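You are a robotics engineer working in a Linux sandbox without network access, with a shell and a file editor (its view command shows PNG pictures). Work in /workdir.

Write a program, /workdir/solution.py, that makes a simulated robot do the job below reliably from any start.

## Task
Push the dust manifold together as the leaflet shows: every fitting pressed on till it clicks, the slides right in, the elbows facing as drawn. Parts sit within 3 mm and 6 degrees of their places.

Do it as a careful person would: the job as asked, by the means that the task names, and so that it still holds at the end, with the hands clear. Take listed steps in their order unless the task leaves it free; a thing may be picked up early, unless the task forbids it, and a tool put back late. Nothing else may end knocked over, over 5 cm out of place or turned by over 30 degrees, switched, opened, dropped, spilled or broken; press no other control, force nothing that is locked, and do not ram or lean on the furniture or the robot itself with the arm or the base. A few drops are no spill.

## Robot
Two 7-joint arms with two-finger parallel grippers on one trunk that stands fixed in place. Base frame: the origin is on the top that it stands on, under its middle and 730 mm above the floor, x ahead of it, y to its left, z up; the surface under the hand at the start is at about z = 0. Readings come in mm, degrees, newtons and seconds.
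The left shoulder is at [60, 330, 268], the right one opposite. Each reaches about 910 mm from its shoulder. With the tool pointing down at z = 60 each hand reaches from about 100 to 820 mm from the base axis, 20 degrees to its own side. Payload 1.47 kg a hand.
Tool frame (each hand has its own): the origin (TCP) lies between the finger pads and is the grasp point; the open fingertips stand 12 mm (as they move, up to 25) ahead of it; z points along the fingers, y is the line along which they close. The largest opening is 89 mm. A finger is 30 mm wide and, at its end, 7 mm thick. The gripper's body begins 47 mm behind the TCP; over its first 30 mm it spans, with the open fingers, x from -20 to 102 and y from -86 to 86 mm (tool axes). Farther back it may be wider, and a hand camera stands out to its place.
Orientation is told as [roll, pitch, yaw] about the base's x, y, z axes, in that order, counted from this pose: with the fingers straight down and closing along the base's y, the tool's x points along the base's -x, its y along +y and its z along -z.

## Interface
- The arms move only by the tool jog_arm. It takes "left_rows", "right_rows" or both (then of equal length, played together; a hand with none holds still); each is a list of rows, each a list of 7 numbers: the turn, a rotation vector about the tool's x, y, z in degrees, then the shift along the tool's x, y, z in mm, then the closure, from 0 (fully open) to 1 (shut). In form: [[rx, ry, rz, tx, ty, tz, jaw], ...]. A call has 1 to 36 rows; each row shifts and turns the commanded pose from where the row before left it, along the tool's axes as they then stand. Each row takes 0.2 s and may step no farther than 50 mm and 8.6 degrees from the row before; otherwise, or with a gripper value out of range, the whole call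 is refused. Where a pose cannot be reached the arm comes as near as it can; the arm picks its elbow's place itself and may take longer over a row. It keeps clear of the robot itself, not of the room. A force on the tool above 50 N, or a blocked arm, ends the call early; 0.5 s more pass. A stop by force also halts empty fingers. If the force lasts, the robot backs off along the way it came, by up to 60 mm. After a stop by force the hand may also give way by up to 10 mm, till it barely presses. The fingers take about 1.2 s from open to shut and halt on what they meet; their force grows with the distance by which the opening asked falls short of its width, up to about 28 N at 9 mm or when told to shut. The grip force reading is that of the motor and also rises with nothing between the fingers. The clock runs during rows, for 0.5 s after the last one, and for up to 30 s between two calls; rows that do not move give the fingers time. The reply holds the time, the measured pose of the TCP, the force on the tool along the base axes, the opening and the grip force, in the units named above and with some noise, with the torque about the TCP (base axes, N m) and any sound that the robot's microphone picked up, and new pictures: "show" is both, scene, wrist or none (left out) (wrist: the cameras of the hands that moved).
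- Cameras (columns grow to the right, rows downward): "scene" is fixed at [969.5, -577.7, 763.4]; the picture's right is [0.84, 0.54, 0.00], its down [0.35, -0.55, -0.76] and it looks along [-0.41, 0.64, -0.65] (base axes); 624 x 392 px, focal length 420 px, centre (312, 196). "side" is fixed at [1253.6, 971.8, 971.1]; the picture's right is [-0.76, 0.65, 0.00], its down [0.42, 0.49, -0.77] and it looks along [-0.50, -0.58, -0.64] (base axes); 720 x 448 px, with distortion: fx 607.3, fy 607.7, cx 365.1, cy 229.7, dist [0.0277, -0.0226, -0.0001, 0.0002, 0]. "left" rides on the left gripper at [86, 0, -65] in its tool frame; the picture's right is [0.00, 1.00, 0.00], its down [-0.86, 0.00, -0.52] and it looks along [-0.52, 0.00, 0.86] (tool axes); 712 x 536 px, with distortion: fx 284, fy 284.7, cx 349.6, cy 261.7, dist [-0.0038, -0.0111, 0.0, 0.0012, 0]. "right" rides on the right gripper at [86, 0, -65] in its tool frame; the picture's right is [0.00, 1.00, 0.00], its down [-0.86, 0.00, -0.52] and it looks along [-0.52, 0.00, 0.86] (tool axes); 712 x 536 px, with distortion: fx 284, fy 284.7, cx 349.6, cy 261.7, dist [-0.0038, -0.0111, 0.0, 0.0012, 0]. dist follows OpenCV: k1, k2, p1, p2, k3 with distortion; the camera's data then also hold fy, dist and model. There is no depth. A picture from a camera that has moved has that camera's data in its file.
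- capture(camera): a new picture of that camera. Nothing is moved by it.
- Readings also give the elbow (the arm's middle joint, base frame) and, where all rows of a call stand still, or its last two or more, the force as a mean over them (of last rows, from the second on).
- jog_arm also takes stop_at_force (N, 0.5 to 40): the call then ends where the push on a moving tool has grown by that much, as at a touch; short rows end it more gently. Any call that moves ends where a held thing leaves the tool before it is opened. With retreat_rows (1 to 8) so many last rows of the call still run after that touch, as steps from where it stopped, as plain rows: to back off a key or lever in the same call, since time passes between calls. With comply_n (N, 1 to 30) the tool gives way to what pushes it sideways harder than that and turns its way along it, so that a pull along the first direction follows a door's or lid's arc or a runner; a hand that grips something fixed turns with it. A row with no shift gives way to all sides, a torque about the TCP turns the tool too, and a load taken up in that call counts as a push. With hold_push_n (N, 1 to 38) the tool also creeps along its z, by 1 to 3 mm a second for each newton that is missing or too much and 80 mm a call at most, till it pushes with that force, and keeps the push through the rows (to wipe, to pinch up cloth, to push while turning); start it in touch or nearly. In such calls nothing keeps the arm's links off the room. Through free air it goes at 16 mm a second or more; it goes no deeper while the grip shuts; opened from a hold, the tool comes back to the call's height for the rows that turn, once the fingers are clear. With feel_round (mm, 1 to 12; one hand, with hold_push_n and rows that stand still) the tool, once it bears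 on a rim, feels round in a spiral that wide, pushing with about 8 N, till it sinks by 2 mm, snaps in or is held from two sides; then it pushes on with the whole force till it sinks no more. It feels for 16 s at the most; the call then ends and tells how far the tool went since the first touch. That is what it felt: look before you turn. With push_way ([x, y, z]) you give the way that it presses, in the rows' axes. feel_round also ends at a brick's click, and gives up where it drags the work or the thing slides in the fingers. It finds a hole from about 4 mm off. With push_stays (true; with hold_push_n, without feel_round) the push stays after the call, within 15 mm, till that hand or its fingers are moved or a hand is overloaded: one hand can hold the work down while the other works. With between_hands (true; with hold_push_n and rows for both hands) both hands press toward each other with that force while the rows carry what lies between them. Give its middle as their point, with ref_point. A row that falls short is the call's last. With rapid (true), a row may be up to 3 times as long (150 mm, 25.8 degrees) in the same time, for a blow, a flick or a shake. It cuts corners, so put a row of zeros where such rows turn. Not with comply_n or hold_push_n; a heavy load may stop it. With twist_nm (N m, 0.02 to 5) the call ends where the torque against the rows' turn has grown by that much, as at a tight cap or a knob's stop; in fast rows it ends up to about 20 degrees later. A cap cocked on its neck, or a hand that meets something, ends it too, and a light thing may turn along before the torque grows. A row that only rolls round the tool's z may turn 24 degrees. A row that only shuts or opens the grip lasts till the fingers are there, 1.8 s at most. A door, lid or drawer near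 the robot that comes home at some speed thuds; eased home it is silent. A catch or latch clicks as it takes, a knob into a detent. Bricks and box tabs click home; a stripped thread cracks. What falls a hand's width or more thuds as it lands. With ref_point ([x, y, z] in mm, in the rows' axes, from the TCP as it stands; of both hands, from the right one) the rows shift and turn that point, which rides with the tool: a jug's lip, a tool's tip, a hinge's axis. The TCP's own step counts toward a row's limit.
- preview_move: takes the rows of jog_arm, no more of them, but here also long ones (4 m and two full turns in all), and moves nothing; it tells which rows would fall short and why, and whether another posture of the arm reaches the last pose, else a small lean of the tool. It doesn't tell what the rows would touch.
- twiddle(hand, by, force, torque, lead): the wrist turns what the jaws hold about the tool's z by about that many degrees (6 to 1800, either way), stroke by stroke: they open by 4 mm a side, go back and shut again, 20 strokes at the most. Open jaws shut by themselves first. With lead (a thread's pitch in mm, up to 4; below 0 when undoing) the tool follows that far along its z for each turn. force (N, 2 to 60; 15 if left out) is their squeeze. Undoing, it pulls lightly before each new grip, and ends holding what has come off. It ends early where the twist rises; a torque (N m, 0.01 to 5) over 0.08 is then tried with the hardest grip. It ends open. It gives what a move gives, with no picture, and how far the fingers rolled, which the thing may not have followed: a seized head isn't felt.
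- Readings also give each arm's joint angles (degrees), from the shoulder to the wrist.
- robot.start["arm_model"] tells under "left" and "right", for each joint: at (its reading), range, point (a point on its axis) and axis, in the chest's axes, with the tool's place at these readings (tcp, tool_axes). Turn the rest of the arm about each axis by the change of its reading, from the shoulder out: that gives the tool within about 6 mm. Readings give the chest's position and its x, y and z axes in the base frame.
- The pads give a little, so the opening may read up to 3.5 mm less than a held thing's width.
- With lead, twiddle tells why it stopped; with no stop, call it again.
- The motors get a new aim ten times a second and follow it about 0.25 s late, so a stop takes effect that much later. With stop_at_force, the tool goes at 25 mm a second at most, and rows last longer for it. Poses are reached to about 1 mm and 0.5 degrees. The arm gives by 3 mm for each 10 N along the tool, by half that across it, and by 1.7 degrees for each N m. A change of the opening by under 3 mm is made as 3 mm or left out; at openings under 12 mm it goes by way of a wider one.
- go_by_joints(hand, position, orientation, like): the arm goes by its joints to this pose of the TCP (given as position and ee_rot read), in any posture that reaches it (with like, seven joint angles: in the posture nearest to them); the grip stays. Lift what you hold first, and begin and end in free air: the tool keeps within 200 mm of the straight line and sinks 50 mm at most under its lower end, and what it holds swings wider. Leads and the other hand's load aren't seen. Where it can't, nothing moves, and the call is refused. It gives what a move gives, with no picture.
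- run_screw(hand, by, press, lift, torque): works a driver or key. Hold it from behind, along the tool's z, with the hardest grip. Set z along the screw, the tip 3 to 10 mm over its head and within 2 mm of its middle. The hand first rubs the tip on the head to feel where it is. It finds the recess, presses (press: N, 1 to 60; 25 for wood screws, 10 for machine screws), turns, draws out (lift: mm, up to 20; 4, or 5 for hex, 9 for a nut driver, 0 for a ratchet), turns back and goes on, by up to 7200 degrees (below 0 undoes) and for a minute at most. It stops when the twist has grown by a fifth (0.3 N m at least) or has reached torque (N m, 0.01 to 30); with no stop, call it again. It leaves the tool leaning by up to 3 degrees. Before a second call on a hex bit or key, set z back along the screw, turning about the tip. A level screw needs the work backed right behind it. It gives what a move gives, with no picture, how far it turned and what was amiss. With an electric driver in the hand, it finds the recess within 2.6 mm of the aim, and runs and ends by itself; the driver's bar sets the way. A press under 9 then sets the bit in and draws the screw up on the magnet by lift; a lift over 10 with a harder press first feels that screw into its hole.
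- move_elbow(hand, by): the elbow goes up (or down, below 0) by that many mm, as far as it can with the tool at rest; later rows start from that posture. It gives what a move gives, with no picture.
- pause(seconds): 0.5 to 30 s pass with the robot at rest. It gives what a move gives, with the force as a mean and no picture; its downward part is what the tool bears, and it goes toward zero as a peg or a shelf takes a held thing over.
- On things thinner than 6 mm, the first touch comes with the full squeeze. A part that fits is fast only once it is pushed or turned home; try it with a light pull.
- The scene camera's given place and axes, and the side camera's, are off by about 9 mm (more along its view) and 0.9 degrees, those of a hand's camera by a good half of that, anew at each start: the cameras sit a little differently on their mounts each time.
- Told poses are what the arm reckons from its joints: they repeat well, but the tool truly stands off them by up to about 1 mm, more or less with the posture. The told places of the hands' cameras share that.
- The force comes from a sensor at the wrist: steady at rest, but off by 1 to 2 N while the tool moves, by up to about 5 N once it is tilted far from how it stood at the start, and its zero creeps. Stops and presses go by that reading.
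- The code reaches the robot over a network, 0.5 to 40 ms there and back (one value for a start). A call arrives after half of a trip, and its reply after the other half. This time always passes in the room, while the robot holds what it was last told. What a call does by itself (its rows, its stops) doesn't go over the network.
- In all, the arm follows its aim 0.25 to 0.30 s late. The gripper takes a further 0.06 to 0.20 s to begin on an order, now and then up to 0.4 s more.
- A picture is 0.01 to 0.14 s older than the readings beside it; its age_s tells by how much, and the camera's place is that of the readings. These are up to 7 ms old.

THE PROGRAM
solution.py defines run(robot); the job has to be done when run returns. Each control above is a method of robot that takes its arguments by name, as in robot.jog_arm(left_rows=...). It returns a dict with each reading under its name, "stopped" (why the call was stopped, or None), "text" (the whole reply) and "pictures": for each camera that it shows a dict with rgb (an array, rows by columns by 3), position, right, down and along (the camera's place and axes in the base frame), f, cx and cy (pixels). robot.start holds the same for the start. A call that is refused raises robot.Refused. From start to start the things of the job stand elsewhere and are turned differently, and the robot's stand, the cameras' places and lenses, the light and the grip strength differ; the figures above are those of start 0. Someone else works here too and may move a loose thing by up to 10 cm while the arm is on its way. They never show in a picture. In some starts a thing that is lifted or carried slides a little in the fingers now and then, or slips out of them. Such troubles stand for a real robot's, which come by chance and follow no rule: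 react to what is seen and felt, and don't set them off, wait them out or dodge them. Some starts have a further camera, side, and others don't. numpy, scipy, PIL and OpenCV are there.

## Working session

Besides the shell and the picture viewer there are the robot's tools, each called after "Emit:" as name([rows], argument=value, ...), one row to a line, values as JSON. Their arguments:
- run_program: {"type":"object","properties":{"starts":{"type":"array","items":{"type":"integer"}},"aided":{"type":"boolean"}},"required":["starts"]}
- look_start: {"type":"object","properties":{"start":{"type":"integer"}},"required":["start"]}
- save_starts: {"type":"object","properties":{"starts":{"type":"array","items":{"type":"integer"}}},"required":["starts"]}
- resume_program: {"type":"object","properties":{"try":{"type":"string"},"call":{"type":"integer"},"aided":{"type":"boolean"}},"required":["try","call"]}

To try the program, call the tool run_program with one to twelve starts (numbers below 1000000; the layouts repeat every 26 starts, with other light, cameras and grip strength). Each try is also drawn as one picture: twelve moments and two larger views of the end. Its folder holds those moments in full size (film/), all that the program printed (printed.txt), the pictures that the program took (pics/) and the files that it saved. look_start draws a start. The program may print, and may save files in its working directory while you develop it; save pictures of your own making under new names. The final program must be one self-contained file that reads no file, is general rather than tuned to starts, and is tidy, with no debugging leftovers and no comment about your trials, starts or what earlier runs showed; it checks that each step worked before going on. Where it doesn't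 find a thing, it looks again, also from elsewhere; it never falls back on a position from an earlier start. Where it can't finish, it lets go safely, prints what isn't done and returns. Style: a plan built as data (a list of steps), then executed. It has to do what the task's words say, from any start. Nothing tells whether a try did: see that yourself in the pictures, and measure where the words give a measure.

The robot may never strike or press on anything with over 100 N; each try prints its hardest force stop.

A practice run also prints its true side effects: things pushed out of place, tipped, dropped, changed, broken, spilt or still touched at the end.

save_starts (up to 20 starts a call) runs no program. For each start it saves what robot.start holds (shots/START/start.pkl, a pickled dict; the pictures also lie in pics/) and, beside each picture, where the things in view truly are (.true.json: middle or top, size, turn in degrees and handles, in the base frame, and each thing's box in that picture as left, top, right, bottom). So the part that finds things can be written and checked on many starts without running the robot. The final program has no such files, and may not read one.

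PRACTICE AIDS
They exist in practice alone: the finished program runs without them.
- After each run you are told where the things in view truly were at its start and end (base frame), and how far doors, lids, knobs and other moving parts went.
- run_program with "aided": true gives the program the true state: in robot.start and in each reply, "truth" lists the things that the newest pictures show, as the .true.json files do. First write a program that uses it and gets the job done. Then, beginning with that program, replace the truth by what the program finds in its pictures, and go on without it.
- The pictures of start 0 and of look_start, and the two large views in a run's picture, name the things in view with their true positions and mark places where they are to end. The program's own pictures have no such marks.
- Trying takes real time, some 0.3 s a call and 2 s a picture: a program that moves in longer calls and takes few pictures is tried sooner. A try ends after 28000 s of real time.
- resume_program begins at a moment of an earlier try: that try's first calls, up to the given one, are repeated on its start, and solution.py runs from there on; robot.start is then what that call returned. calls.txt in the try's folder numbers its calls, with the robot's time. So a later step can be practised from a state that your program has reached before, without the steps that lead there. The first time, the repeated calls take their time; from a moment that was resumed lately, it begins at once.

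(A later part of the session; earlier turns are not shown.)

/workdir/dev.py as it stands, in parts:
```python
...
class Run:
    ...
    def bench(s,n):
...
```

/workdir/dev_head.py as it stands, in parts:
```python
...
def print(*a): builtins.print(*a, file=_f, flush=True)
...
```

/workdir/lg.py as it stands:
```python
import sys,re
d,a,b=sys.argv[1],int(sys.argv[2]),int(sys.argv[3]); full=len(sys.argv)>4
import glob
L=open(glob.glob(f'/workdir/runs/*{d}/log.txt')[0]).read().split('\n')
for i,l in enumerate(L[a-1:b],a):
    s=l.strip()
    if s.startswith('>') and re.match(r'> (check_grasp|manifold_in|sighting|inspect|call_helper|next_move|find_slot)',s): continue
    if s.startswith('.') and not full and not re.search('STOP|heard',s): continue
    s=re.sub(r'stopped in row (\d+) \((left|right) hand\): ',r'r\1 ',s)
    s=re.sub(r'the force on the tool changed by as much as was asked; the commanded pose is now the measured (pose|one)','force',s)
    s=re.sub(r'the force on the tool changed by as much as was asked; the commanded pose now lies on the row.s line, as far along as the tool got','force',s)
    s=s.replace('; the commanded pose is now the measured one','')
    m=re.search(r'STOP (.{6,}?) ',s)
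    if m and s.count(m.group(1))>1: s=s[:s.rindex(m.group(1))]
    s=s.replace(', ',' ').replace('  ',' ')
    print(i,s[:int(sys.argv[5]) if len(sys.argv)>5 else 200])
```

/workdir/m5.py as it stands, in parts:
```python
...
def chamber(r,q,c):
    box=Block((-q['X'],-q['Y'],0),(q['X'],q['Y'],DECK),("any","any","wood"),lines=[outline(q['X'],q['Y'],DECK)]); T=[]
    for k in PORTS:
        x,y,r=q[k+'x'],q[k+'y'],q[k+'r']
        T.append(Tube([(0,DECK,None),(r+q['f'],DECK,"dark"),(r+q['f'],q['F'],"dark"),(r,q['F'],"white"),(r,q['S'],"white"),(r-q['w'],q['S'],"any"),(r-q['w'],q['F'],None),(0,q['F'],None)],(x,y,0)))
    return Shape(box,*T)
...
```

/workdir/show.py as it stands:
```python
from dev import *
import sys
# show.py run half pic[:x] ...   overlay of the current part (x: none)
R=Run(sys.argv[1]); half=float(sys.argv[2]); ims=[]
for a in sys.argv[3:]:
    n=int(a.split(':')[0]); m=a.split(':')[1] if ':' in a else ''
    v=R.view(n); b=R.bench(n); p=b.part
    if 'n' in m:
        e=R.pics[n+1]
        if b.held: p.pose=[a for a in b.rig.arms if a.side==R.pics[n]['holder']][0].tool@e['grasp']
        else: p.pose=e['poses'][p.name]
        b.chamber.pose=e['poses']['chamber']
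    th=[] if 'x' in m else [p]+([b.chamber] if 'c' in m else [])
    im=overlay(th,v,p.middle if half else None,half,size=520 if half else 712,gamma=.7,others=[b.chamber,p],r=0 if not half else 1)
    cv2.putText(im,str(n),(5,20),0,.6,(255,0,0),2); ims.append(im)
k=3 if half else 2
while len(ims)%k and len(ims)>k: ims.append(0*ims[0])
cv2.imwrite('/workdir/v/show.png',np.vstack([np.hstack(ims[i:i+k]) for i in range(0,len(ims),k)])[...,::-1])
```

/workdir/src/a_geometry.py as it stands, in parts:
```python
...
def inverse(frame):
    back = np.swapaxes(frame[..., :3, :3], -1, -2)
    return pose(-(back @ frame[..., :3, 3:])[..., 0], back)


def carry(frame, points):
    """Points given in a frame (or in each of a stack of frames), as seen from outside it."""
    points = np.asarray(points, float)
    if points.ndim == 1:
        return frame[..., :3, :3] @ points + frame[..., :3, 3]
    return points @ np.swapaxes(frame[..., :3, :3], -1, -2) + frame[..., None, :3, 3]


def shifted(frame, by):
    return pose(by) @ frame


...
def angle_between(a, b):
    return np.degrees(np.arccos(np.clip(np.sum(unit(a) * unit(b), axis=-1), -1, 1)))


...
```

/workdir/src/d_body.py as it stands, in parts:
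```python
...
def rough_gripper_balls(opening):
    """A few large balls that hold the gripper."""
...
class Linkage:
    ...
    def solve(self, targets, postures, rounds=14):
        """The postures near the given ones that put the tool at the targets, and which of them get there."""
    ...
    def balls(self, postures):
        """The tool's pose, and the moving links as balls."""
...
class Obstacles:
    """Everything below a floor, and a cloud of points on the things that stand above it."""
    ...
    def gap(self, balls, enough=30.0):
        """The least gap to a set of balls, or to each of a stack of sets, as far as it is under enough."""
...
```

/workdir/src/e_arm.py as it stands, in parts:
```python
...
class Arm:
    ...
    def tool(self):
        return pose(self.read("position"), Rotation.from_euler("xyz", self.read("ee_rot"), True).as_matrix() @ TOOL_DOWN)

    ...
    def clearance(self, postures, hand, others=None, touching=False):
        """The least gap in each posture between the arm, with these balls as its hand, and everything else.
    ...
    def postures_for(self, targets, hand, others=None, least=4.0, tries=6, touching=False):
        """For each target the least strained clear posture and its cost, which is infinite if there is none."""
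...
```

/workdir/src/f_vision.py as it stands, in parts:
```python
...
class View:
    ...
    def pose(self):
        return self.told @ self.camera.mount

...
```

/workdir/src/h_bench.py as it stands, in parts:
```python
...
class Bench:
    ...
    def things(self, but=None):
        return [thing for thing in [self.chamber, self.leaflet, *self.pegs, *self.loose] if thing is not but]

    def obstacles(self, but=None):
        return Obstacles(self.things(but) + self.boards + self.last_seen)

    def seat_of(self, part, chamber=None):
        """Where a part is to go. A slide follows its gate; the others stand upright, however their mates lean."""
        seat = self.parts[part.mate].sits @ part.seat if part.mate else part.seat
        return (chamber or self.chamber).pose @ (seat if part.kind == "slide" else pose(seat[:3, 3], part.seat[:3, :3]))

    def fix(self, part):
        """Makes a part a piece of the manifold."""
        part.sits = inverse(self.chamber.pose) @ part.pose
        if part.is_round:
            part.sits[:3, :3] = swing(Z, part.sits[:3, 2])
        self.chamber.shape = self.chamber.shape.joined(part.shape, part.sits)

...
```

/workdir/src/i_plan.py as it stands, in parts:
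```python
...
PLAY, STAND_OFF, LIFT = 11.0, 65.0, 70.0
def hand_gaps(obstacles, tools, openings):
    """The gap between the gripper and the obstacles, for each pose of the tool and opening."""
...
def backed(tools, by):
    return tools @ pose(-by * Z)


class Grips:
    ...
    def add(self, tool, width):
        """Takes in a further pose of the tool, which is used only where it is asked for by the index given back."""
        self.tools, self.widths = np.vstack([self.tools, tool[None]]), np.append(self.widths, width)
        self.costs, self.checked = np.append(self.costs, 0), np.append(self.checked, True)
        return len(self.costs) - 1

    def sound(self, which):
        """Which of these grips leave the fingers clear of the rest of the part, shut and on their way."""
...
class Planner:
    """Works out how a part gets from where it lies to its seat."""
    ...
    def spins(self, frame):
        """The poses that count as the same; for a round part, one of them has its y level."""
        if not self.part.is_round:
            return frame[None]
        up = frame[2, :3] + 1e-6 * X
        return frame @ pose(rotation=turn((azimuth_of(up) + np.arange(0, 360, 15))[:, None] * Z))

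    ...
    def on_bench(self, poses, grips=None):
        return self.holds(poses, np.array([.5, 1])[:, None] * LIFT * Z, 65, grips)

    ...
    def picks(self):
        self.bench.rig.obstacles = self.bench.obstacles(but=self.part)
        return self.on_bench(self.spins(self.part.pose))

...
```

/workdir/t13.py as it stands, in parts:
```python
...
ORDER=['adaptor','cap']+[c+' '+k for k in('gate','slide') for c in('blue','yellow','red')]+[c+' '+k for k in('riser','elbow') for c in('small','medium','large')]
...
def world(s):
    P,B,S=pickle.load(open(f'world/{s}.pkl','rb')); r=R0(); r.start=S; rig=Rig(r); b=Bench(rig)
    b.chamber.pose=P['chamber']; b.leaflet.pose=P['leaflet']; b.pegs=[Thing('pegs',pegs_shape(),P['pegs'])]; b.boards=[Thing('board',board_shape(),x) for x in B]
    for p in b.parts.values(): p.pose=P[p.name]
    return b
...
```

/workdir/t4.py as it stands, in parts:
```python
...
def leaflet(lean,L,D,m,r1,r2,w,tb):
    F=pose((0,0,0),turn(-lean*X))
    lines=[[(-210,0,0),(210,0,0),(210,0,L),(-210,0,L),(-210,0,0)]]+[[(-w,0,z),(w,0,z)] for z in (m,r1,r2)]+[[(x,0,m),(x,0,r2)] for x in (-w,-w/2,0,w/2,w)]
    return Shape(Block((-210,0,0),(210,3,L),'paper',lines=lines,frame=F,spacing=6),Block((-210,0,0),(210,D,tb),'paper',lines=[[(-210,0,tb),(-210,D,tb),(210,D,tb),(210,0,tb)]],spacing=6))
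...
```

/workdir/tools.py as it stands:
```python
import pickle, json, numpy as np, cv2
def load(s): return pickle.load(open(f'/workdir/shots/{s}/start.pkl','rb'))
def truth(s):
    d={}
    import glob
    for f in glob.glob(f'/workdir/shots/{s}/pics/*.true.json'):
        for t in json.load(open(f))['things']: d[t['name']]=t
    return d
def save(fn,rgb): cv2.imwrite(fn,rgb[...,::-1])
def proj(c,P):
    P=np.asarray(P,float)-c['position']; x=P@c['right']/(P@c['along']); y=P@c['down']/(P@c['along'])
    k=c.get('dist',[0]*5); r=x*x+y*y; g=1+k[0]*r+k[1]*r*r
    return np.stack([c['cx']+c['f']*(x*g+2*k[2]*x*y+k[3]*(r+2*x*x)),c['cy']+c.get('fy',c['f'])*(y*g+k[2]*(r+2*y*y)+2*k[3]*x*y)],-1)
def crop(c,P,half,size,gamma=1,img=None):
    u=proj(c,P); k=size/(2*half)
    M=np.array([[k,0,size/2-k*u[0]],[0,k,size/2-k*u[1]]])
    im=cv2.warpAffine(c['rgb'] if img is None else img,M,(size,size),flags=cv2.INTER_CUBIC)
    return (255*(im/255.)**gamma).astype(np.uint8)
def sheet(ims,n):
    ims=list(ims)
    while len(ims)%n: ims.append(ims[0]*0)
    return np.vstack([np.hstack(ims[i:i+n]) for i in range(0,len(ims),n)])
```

View /workdir/v/show.png

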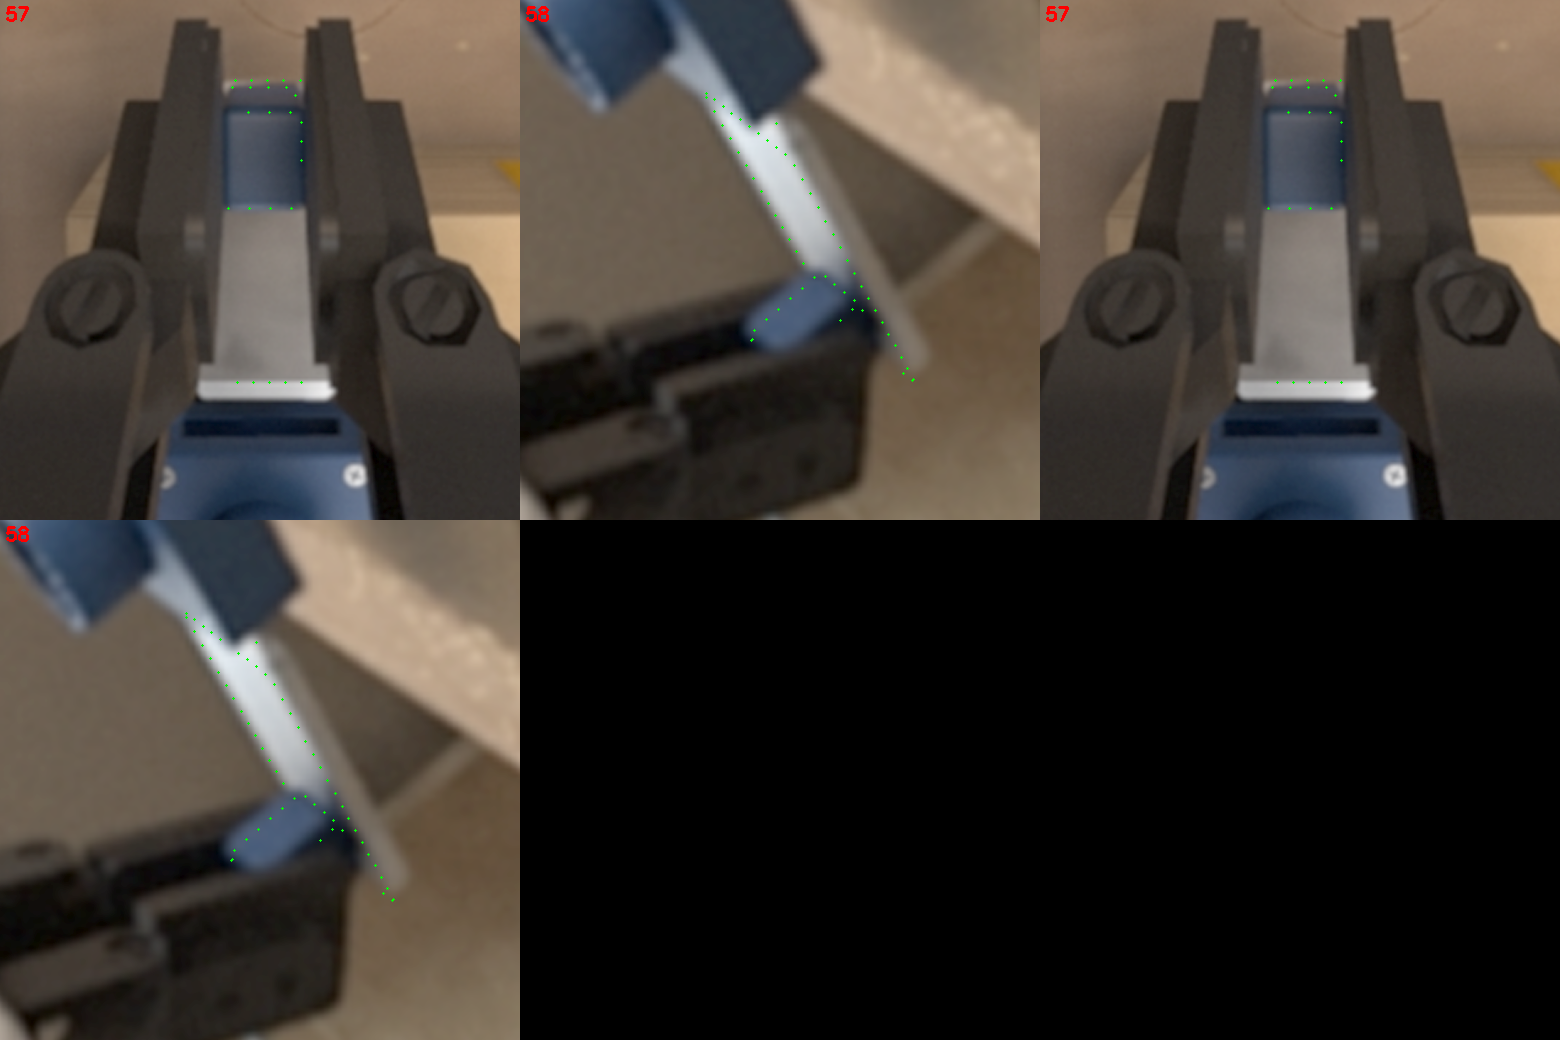

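```bash
cd /workdir && python lg.py 015_start104 56 150 f | grep -v "PIC" | cut -c1-150
```

```text
56 yellow gate err [ 0.6 -1. -0.2] tilt 20.1/19 yaw 37.5/-142.0
57 yellow slide err [ 1.5 -0.2 0.7] tilt 0.3/0 yaw -118.0/-118.0
58 medium riser err [-0.  0. -0.2] tilt 93.7/94 yaw 56.1/-123.0
59 medium elbow err [0.5 0.2 0.5] tilt 102.7/103 yaw -2.4/-49.0
60 blue gate err [ 0.7 -0.7 0.3] tilt 0.7/0 yaw 37.8/129.0
61 blue slide err [ 0.8 -0.7 0.4] tilt 1.0/0 yaw 80.6/81.0
62 small riser err [-0.2 -0.7 -0.3] tilt 97.9/97 yaw -32.7/-6.0
63 small elbow err [0.3 0.3 0.6] tilt 104.9/105 yaw -102.7/-103.0 cpu 82
64 > fit adaptor
65 > confirm adaptor
66 . #47 102s go_ r [504.6 -89.9 160.5] F [0.5 1.6 0.7] w 88.8 dq 4
68 . #49 107s go_ r [501.6 -102.3 160.2] F [-0.2 -0.8 -1.0] w 88.8 dq 7
70 < confirm 0.45 0.61 True err [ 0.9 -0.9 1.2] tilt 100.0/100 yaw 75.1/148.0
72 < next_move 4.5 r36/25 r36/75
73 > pick_up
74 . #51 110s jog r [501.6 -102.2 160.3] F [-0.2 -0.7 -1.1] w 46.7
75 . #52 114s go_ r [468.4 -65.7 108.8] F [0.7 2.1 0.9] w 46.7 dq 2
78 < sighting 0.46 0.48 [-0.1 0. -0.1] [ 0. -0.1 -0. ]
79 . #54 116s jog r [476.5 -72.1 91.1] F [0.8 2.1 0.9] w 46.7 stop=6
80 . #55 118s jog r [482.6 -74.7 72.4] F [0.9 1.7 0.9] w 46.7 stop=6
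81 . #56 120s jog r [487.8 -79.4 58.4] F [0.9 2.0 0.9] w 46.7 stop=6
82 . #57 121s jog r [492.1 -80.4 50.2] F [0.6 1.9 1.0] w 46.7 stop=6
83 . #58 123s jog r [492.1 -80.4 50.4] F [0.9 1.8 1.2] w 36.8
84 . #59 126s jog r [492.0 -80.6 121.0] F [0.9 2.1 0.8] w 36.8
87 < check_grasp 0.38 0.50 [0. 0. 0.] [-0. 0. -0.] err [ 0.8 -2.2 1. ] tilt 99.9/100 yaw -32.5/150.0
88 > seat
89 . #61 128s go_ r [409.8 77.7 245.6] F [-0.3 -1.6 -1.8] w 36.8 dq 2
90 . #62 129s go_ r [408.0 178.6 187.4] F [-1.8 -3.4 -5.3] w 36.8 dq 0
91 . #63 132s jog r [408.3 177.5 142.3] F [-1.8 -3.4 -4.8] w 36.8 stop=5
93 . #64 136s go_ l [428.1 289.9 225.0] F [0.4 -0.5 -0.2] w 88.8 dq 4
94 < call_helper angle 87
95 > press_on
100 < manifold_in 0.52 seat [ 0.5 -0.2 0.7] tilt 0.1
101 < check_grasp 0.52 0.35 0.53 [ 0.1 -1.4 1.8] [ 0.2 0. 15.8] err [ 0.9 -0.5 -0.2] tilt 0.2/0 yaw 132.7/-63.0
102 . #67 138s jog r [406.8 178.4 141.7] F [-1.7 -3.5 -4.9] w 36.8 stop=5
103 . #68 139s jog r [405.9 177.6 136.7] F [-1.7 -3.5 -4.9] w 36.8 stop=4
104 . #69 140s jog r [406.8 178.2 134.2] F [-2.0 -3.5 -4.9] w 36.8 stop=4
105 . #70 141s jog r [405.8 178.0 131.9] F [-2.1 -3.7 -4.9] w 36.8 stop=4
106 . #71 144s jog r [406.3 177.1 123.1] F [-1.9 -3.6 -3.6] w 36.8 stop=4 STOP r14 force 
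107 . #72 145s jog r [406.4 176.9 141.6] F [-2.0 -3.5 -5.3] w 36.8 stop=8
112 < manifold_in 0.50 seat [ 0.8 -0.1 0.8] tilt 0.1
113 < check_grasp 0.50 0.53 0.53 [ 0. -0.2 -0.2] [ 0.1 -0.2 -0. ] err [ 0.3 -0.1 0.7] tilt 0.2/0 yaw 132.6/-63.0
114 . #75 147s jog r [406.3 178.0 141.5] F [-1.6 -3.3 -4.7] w 36.8 stop=5
115 . #76 148s jog r [406.1 177.8 137.5] F [-1.9 -3.9 -5.0] w 36.8 stop=4
116 . #77 149s jog r [406.9 178.2 135.1] F [-2.1 -3.8 -4.4] w 36.8 stop=4
117 . #78 150s jog r [405.9 177.7 131.7] F [-1.9 -3.8 -4.8] w 36.8 stop=4
118 . #79 153s jog r [406.2 176.8 123.5] F [-2.3 -3.7 -3.8] w 36.8 stop=4 STOP r13 force 
119 . #80 155s jog r [405.2 177.2 140.9] F [-2.0 -3.7 -4.9] w 36.8 stop=8
124 < manifold_in 0.52 seat [ 0.5 -0.2 0.7] tilt 0.1
125 < check_grasp 0.52 0.53 0.54 [0.2 0.3 0.1] [-0. -0.3 -0. ] err [ 0.9 -1.1 -0. ] tilt 0.1/1 yaw 132.8/-63.0
126 . #83 156s jog r [406.2 177.5 141.5] F [-2.0 -3.7 -4.9] w 36.8 stop=5
127 . #84 157s jog r [407.0 177.6 137.9] F [-1.8 -3.8 -4.8] w 36.8 stop=4
128 . #85 158s jog r [406.3 177.6 134.4] F [-2.0 -4.1 -4.8] w 36.8 stop=4
129 . #86 159s jog r [406.2 177.7 132.2] F [-1.8 -3.8 -4.8] w 36.8 stop=4
130 . #87 163s jog r [406.1 177.2 123.4] F [-2.2 -3.6 -3.8] w 36.8 stop=4 STOP r13 force 
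131 . #88 176s jog r [407.0 174.7 116.8] F [-2.5 -4.6 -3.8] w 35.2 hold=10 feel=3 STOP r5 it sank and bears again or is held from two sides the right 
132 . #89 177s jog r [407.0 174.7 116.8] F [-2.1 -4.4 -3.9] w 35.2
133 . #90 178s jog r [407.0 174.7 116.8] F [-2.2 -4.0 -4.5] w 46.1
134 . #91 178s jog r [407.0 174.7 116.8] F [-2.1 -4.0 -4.6] w 46.1 stop=8
135 . #92 182s jog r [434.9 119.3 133.4] F [-2.0 -3.7 -4.5] w 46.1 stop=8
140 < manifold_in 0.52 seat [ 0.5 -0.3 0.5] tilt 0.1
141 < inspect 0.52 0.49 0.50 0.4 mm 0.1 deg err [ 0.4 0.3 -0.7] tilt 0.1/0 yaw 86.8/-64.0
142 < fit  cpu 4
143 > fit cap
144 > confirm cap
145 . #95 185s go_ l [333.1 486.7 390.4] F [0.5 -0.7 -0.4] w 88.8 dq 0
146 . #96 186s go_ r [334.5 27.3 208.3] F [-0.5 -1.9 -1.1] w 46.1 dq 1
147 . #97 188s go_ r [393.7 -123.2 102.1] F [0.8 2.1 1.7] w 46.1 dq 2
149 . #99 192s go_ r [393.7 -198.3 133.8] F [0.2 -0.7 0.2] w 46.1 dq 5
150 . #100 195s go_ r [442.0 -253.8 123.1] F [-0.7 -2.3 -2.1] w 46.1 dq 1
```

```bash
cd /workdir && export OMP_NUM_THREADS=1 OPENBLAS_NUM_THREADS=1 && grep -n "small riser" runs/015_start119/log.txt | head -5 && cat > t15.py <<'E'
from dev import *
R=Run('015_start119'); b=R.bench('small riser'); p=b.parts['small riser']
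print(p.pose, inverse(b.chamber.pose)@p.pose)
for t in b.things():
    if np.linalg.norm((t.middle-p.middle))<130: print(t.name, carry(inverse(b.chamber.pose),t.middle))
P=Planner(b,p); t=time.time(); k=P.picks(); print(len(k),time.time()-t)
for h in k[:8]: print(h.arm.side,h.cost,angle_between(h.tool[:3,2],-Z),P.grips.widths[h.grip])
n=[n for n,e in R.pics.items() if e['stack'] and 'confirm' in e['stack']][-1]
print(n)
E
python t15.py
```

```text
62:      small riser err [-0.3  0.2  0.9] tilt 81.9/81 yaw 26.1/-156.0
378: > fit small riser
379:   > confirm small riser
388:   > confirm small riser
397:   > confirm small riser
[[  0.69   0.48  -0.54 484.2 ]
 [  0.34   0.44   0.83 289.71]
 [  0.64  -0.76   0.14  16.15]
 [  0.     0.     0.     1.  ]] [[  0.33   0.44   0.84 158.96]
 [ -0.69  -0.49   0.53 -25.63]
 [  0.64  -0.76   0.14  16.15]
 [  0.     0.     0.     1.  ]]
medium riser [217.17  97.55  26.22]
medium elbow [218.08 -46.72  26.08]
small riser [181.56 -11.24  19.93]
0 0.7309296131134033
84
```

```bash
cd /workdir && export OMP_NUM_THREADS=1 OPENBLAS_NUM_THREADS=1 && sed -n 378,390p runs/015_start119/log.txt | cut -c1-150; python - <<'E'
from dev import *
R=Run('015_start119')
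ns=[n for n,e in R.pics.items() if e['stack'] and 'confirm' in e['stack']][-2:]
print(ns)
import os; os.system('python show.py 015_start119 110 %d %d'%tuple(ns))
E
```

```text
 > fit small riser
   > confirm small riser
     . #246 425s go_ l [496.6, 358.8, 137.6] F [0.4, -0.1, -0.3] w 72.5  dq 3 
     . #247 PIC 65 left
     . #248 429s go_ l [462.3, 304.7, 148.4] F [0.5, 1.0, 0.0] w 72.5  dq 2 
     . #249 PIC 66 left
     < confirm 0.54 0.59 True err [-0.5  0.4  0.4] tilt 82.2/81 yaw 26.0/-156.0 
   > next_move
     < next_move  NONE 
   > let_go
   > confirm small riser
     . #250 435s go_ l [496.2, 359.0, 136.8] F [-0.2, -0.1, -0.4] w 72.5  dq 3 
     . #251 PIC 67 left
[83, 84]
```

View /workdir/v/show.png

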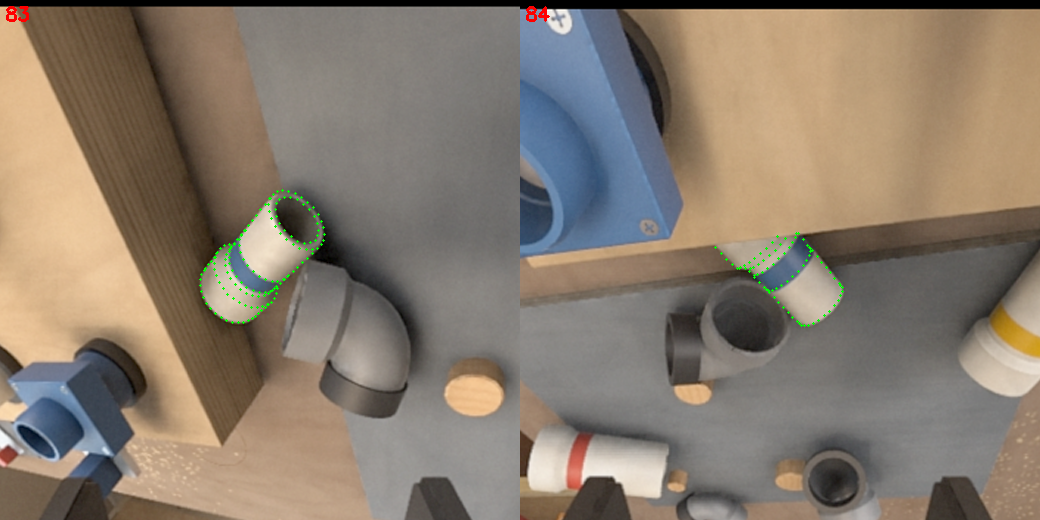

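```bash
cd /workdir && export OMP_NUM_THREADS=1 OPENBLAS_NUM_THREADS=1 && cat t13.py; ls world; cat src/g_find.py | head -60
```

```text
from dev import *
import sys
ORDER=['adaptor','cap']+[c+' '+k for k in('gate','slide') for c in('blue','yellow','red')]+[c+' '+k for k in('riser','elbow') for c in('small','medium','large')]
class R0: pass
def world(s):
    P,B,S=pickle.load(open(f'world/{s}.pkl','rb')); r=R0(); r.start=S; rig=Rig(r); b=Bench(rig)
    b.chamber.pose=P['chamber']; b.leaflet.pose=P['leaflet']; b.pegs=[Thing('pegs',pegs_shape(),P['pegs'])]; b.boards=[Thing('board',board_shape(),x) for x in B]
    for p in b.parts.values(): p.pose=P[p.name]
    return b
def desc(h): return '%s g%d w%.0f lean %.0f c%.1f'%(h.arm.side[0],h.grip,0,angle_between(h.tool[:3,2],-Z),h.cost)
if __name__=='__main__':
  for s in sys.argv[2:][int(sys.argv[1])::2]:
    b=world(s); out=[]
    for n in ORDER:
        p=b.parts[n]; t=time.time()
        if p.pose is not None:
            pl=Planner(b,p); m=pl.next_move()
            txt=('%.1f '%m.cost+('' if m.seats else 'REST ')+' '.join('%s%.0f/%.0f'%(h.arm.side[0],pl.grips.widths[h.grip],angle_between(h.tool[:3,2],-Z)) for h in m.holds)+(' z%.0f'%m.holds[1].at[2,3] if len(m.holds)>2 else '')) if m else 'NONE picks %d'%len(pl.picks())
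            if not m or m.cost>5 or not m.seats: out.append('%s t%.0f %s %.0fs'%(n,angle_between(p.pose[:3,2],Z),txt,time.time()-t))
        p.pose=b.seat_of(p); b.fix(p)
    print(s,'\n   '.join(out),flush=True)
17.pkl
23.pkl
24.pkl
9.pkl


# ---------------------------------------------------------------- finding things

CLOSING_IN = 3, 2.5, 2, 1.4, 1, .7


def grid(xs, ys, zs=(0,)):
    return np.stack(np.meshgrid(xs, ys, zs), -1).reshape(-1, 3).astype(float)


def yawed(rotations, step, span=360):
    """Each of the rotations, turned about the vertical in steps."""
    return (turn(np.arange(0, span, step)[:, None] * Z)[:, None] @ np.asarray(rotations)).reshape(-1, 3, 3)


def resting(shape, rotations, spots):
    """Poses in which the shape, turned each way, has its middle over each spot and its lowest point on it."""
    places = -rotations @ shape.middle
    places[:, 2] = -(rotations[:, 2] @ shape.hull.T).min(1)
    return pose(places + spots[:, None], rotations).reshape(-1, 4, 4)


def best_fits(thing, poses, views, others, slacks):
    """Copies of the thing fitted from each of the poses, with their support, the best first."""
    fits = []
    for start in poses:
        fit = replace(thing, pose=start)
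        refine([fit], views, slacks, others, count=200)
        fits.append((support(fit, views, others, slacks[-1]), fit))
    return sorted(fits, key=lambda pair: -pair[0])


def fits_of_large(thing, rotations, centre, reach, views, others, known=()):
    """The likeliest poses of a large thing within reach of a point on the bench, with those thought of before."""
    steps = np.arange(-reach // 60, reach // 60 + 1) * 60
    spots = grid(steps, steps)
    spots = spots[np.linalg.norm(spots, axis=1) < reach] + centre * (X + Y)
    shifts = grid(np.arange(-25, 26, 10), np.arange(-25, 26, 10))
    poses, scores = scan(thing.shape, resting(thing.shape, rotations, spots), shifts, views, 9)
    return best_fits(thing, [*known, *poses[distinct(thing.shape, poses, scores, 10, 25)]], views, others, (12, 8, 6, 4, 3))


def stances(part):
    """Orientations spread over all that look different."""
    if part.is_round:
        return np.stack([swing(Z, axis) for axis in np.vstack([Z, -Z, level(np.arange(0, 360, 10)), spread(260)])])
    tilts = np.stack([swing(up, Z) for up in np.vstack([np.eye(3), -np.eye(3), spread(120)])])
    return yawed(tilts[azimuth_of(tilts[:, 2]) % 360 < 360 / part.sides], 15)


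def look_alikes(part):
    """A part's pose, and those with its ends swapped, which can be mistaken for it."""
    flips = [X - Z] if part.kind == "elbow" else [X] if part.is_round else [X, Y]
    return [part.pose] + [part.pose @ turned_about(part.shape.middle, 180 * unit(axis)) for axis in flips]


def overlaps(a, b):
    """Whether two things, where they are thought to be, take up the same room."""
    if np.linalg.norm(a.middle - b.middle) > a.shape.radius + b.shape.radius:
```

```bash
cd /workdir && export OMP_NUM_THREADS=1 OPENBLAS_NUM_THREADS=1 && cat > t16.py <<'E'
from t13 import *
b=world('24'); 
for n in ORDER:
    p=b.parts[n]
    if n=='yellow slide': break
    p.pose=b.seat_of(p); b.fix(p)
print(p.pose)
for t in b.things():
    if np.linalg.norm((t.middle-p.middle))<130: print(t.name, t.middle)
P=Planner(b,p); print(len(P.picks()))
b.rig.obstacles=Obstacles([]); k=P.on_bench(P.spins(p.pose)); print(len(k))
for h in k[:8]: print(h.arm.side,h.cost,angle_between(h.tool[:3,2],-Z),P.grips.widths[h.grip])
a=b.rig.arms[1]
tools=p.pose@P.grips.tools; lean=angle_between(tools[:,:3,2],-Z); ok=np.flatnonzero(lean<80); ok=ok[P.grips.sound(ok)]
b.rig.obstacles=b.obstacles(but=p)
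g=hand_gaps(b.rig.obstacles,tools[ok],P.grips.widths[ok]+PLAY)
wr=np.linalg.norm(tools[ok,:3,3]-247*tools[ok,:3,2]-a.linkage.shoulder,axis=1)
q,c=a.postures_for(tools[ok],rough_gripper_balls(45),least=6,tries=4,touching=True)
seen=set()
for i,gg,w,cc,qq in zip(ok,g,wr,c,q):
    key=(P.grips.widths[i],round(lean[i]),round(w/20))
    if key in seen or w>790: continue
    seen.add(key); print(P.grips.widths[i],round(lean[i]),round(w),'gap %.1f'%gg,cc.round(1),qq.round())
E
python t16.py
```

```text
[[   0.35   -0.94    0.    797.27]
 [   0.94    0.35   -0.01 -229.87]
 [   0.01    0.01    1.      9.65]
 [   0.      0.      0.      1.  ]]
yellow slide [ 797.29 -229.98   20.4 ]
0
38
right 1.289731604689428 14.664738698423033 14.0
right 1.308374816500387 14.664738698423033 14.0
right 2.0476159439532315 14.664738698423033 14.0
right 2.063563921955892 14.664738698423033 14.0
right 2.179545727001143 29.6601014094044 14.0
right 2.2078034506721327 29.6601014094044 14.0
right 3.0646440917311946 44.65843143542141 14.0
right 3.071753647111419 45.450840097169895 15.5
14.0 1 766 gap 6.0 inf [   8.   84.  -16.   14.   17.   83. -155.]
14.0 15 705 gap 7.0 inf [  24.   70.  -35.   49.   31.   55. -161.]
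14.0 1 773 gap 7.0 inf [  12.   72.  -16.   35.   17.   73. -158.]
14.0 75 575 gap -57.9 inf [ 61. 102. -87.  86. -52. -13. -26.]
14.0 60 581 gap -24.1 inf [ 33.  74. -18.  60. 101. -28. 122.]
14.0 45 610 gap 2.3 inf [ 54.  81. -63.  79.  75.  21. 171.]
14.0 30 655 gap 7.0 inf [  30.   61.  -30.   73.   18.   26. -154.]
14.0 15 711 gap 7.0 inf [  22.   72.  -35.   44.   31.   57. -160.]
14.0 45 615 gap 1.6 inf [ 53.  82. -63.  77.  75.  22. 171.]
15.5 1 767 gap 6.2 inf [  8.  84. -18.  13.  19.  83. 115.]
15.5 15 737 gap 7.0 inf [  4.  84. -16.  15.  31.  76. 108.]
15.5 75 708 gap -59.6 inf [ -2.  83. -26.  43. 107.  84.  59.]
15.5 60 700 gap -25.9 inf [  4.  76. -29.  48.  95.  77.  65.]
15.5 45 703 gap 6.6 inf [  8.  74. -31.  47.  81.  71.  75.]
15.5 30 717 gap 7.0 inf [  8.  76. -30.  35.  63.  70.  91.]
36.0 1 767 gap -1.3 inf [   6.   91.  -17.    1.   18.   86. -153.]
36.0 60 590 gap -47.0 inf [ 30.  79. -15.  54. 100. -29. 120.]
36.0 45 614 gap -21.5 inf [ 53.  84. -62.  77.  76.  20. 171.]
36.0 30 655 gap -6.2 inf [  30.   64.  -30.   72.   18.   24. -154.]
36.0 15 708 gap -4.0 inf [  23.   73.  -34.   46.   31.   54. -160.]
36.0 75 583 gap -77.9 inf [ 60. 104. -86.  85. -46. -12. -31.]
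36.0 60 586 gap -44.5 inf [ 31.  77. -16.  58.  98. -29. 124.]
36.0 45 607 gap -14.4 inf [ 54.  82. -61.  79.  76.  19. 171.]
36.0 30 649 gap -5.7 inf [  30.   62.  -30.   75.   18.   23. -153.]
36.0 1 772 gap 0.2 inf [   5.   91.  -16.    1.   17.   86. -153.]
36.0 15 712 gap 0.6 inf [  21.   74.  -34.   43.   30.   56. -160.]
```

```bash
cd /workdir && export OMP_NUM_THREADS=1 OPENBLAS_NUM_THREADS=1 && cat >> t16.py <<'E'
print('-----'); print(b.leaflet.pose, b.chamber.pose[:3,3])
for qq in ([24,70,-35,49,31,55,-161],[30,61,-30,73,18,26,-154],[8,76,-30,35,63,70,91]):
    T,L=a.linkage.balls(np.array(qq,float))
    for t in (b.leaflet,b.chamber):
        o=Obstacles([t]); print(t.name,[int(o.gap(x[None],100)) for x in L])
import matplotlib; matplotlib.use('Agg'); import matplotlib.pyplot as plt
f,ax=plt.subplots(1,2,figsize=(14,7))
for t in b.things()+b.boards:
    c=carry(t.pose,t.shape.cloud[::10]); ax[0].plot(c[:,0],c[:,1],'.',ms=1); ax[1].plot(c[:,0],c[:,2],'.',ms=1)
T,L=a.linkage.balls(np.array([30,61,-30,73,18,26,-154.]))
for x in L: ax[0].add_patch(plt.Circle(x[:2],x[3],fill=False)); ax[1].add_patch(plt.Circle(x[[0,2]],x[3],fill=False))
ax[0].axis('equal'); ax[1].axis('equal'); plt.savefig('v/p.png',dpi=80)
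E
python t16.py 2>&1 | sed -n '/-----/,$p'
```

```text
-----
[[  -0.69   -0.73   -0.    332.5 ]
 [   0.73   -0.69    0.   -237.55]
 [  -0.      0.      1.      0.75]
 [   0.      0.      0.      1.  ]] [415.71 -45.32   0.  ]
leaflet [28, -14, -3, 100, 100, 100, 100, 100, 100, 52, 5, -11, 23, 74, 100, 100, 100, 100, 100, 100, 100, 100, 100, 100, 100, 100, 100, 100, 100]
chamber [100, 100, 100, 100, 100, 100, 100, 100, 100, 100, 100, 100, 100, 100, 100, 100, 100, 100, 100, 100, 100, 100, 100, 100, 100, 100, 100, 100, 100]
leaflet [36, -1, 8, 100, 100, 100, 100, 100, 100, 52, 11, 5, 42, 92, 100, 100, 100, 100, 100, 100, 100, 100, 100, 100, 100, 100, 100, 100, 100]
chamber [100, 100, 100, 100, 100, 100, 100, 100, 100, 100, 100, 100, 100, 100, 100, 100, 100, 100, 100, 100, 100, 100, 100, 100, 100, 100, 100, 100, 100]
leaflet [8, -28, -7, 51, 76, 100, 100, 100, 100, 52, 8, -19, 0, 42, 77, 55, 100, 100, 100, 100, 100, 100, 100, 100, 100, 100, 100, 100, 100]
chamber [100, 100, 100, 100, 100, 100, 100, 100, 100, 100, 100, 100, 100, 100, 100, 100, 100, 100, 100, 100, 100, 100, 100, 100, 100, 100, 100, 100, 100]
Traceback (most recent call last):
  File "/workdir/t16.py", line 29, in <module>
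    import matplotlib; matplotlib.use('Agg'); import matplotlib.pyplot as plt
    ^^^^^^^^^^^^^^^^^
ModuleNotFoundError: No module named 'matplotlib'
```

```bash
cd /workdir && ls shots/24/pics; python - <<'E'
import cv2,glob,numpy as np
f=sorted(glob.glob('/workdir/shots/24/pics/*scene.png')+glob.glob('/workdir/shots/24/pics/*side.png'))
ims=[cv2.resize(cv2.imread(x),(936,588),interpolation=cv2.INTER_CUBIC) for x in f]
cv2.imwrite('v/p.png',np.hstack(ims))
E
```

```text
000_left.json
000_left.png
000_left.true.json
000_right.json
000_right.png
000_right.true.json
000_scene.json
000_scene.png
000_scene.true.json
000_side.json
000_side.png
000_side.true.json
```

View /workdir/v/p.png

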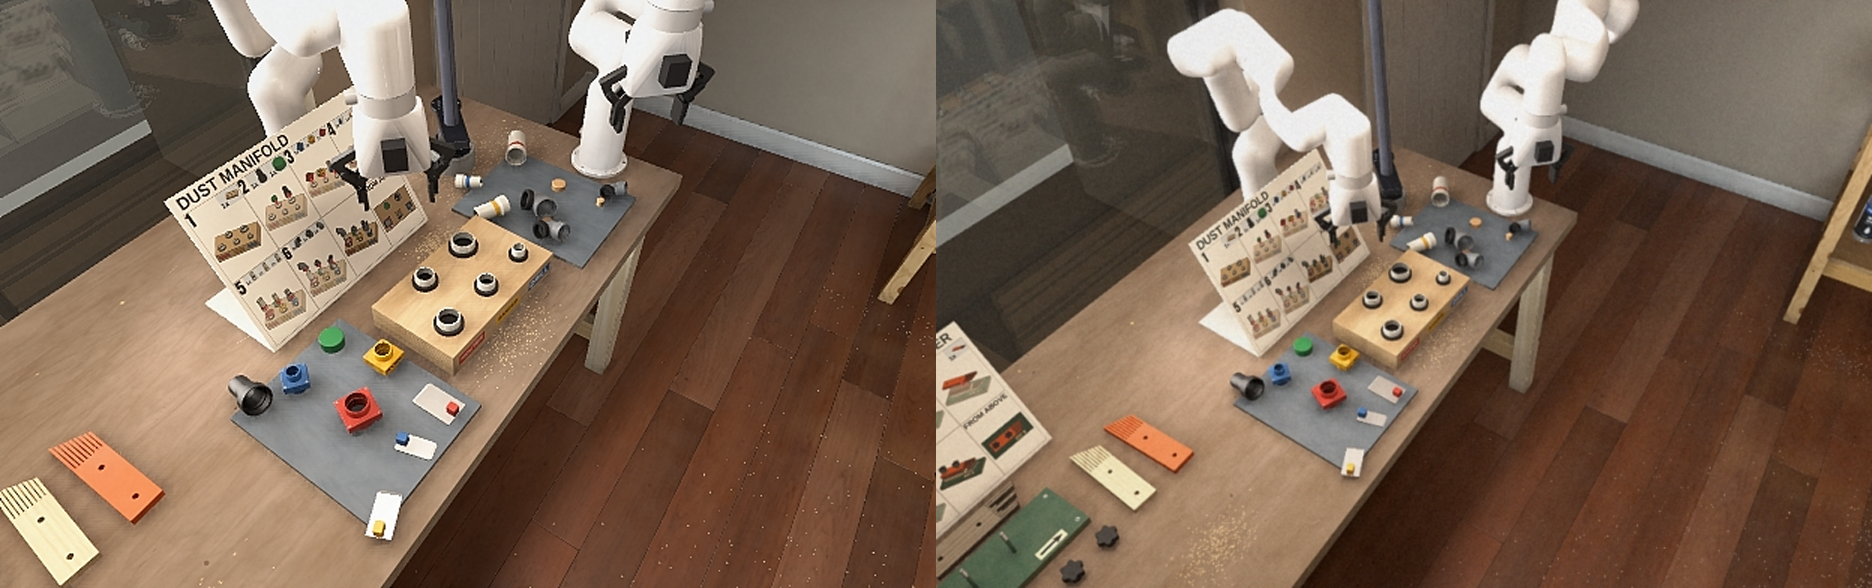

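```bash
cd /workdir && export OMP_NUM_THREADS=1 OPENBLAS_NUM_THREADS=1 && cat > t16.py <<'E'
from t13 import *
b=world('24'); 
for n in ORDER:
    p=b.parts[n]
    if n=='yellow slide': break
    p.pose=b.seat_of(p); b.fix(p)
P=Planner(b,p); a=b.rig.arms[1]
tools=p.pose@P.grips.tools; lean=angle_between(tools[:,:3,2],-Z); ok=np.flatnonzero(lean<65); ok=ok[P.grips.sound(ok)]
b.rig.obstacles=b.obstacles(but=p)
g=hand_gaps(b.rig.obstacles,tools[ok],P.grips.widths[ok]+PLAY); ok=ok[g>.7]
for tries in (4,12,40):
  q,c=a.postures_for(tools[ok],rough_gripper_balls(45),least=6,tries=tries,touching=True)
  print(tries,np.isfinite(c).sum())
for i in np.argsort(c)[:6]: print(P.grips.widths[ok[i]],round(lean[ok[i]]),c[i].round(1),q[i].round(),a.clearance(q[i][None],rough_gripper_balls(45),touching=True))
i=np.argsort(c)[0]
for ends in (backed(tools[ok[i]],STAND_OFF),shifted(tools[ok[i]],70*Z)):
    qq,r=a.linkage.solve(ends[None],q[i][None],8); print(qq.round(),r,a.clearance(qq,rough_gripper_balls(45),touching=True))
E
python t16.py 2>&1
```

```text
4 0
12 2
40 5
14.0 45 4.2 [  32.   58.  -31.   85.  -22.    5. -115.] [10.59]
14.0 45 4.3 [ 32.  58. -31.  85. -22.   5.  65.] [10.59]
14.0 45 4.3 [  33.   60.  -33.   84.  -11.    5. -124.] [6.76]
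14.0 45 4.4 [ 33.  60. -33.  84. -11.   5.  56.] [6.76]
14.0 60 4.7 [ 34.  60. -35.  80. -95.  10. 140.] [6.81]
14.0 1 inf [   9.   82.  -17.   16.   18.   82. -155.] [-134.]
[[  41.   48.  -37.   99.  -24.    5. -113.]] [ True] [22.55]
[[  31.   49.  -29.   87.  -23.   11. -120.]] [ True] [22.09]
```

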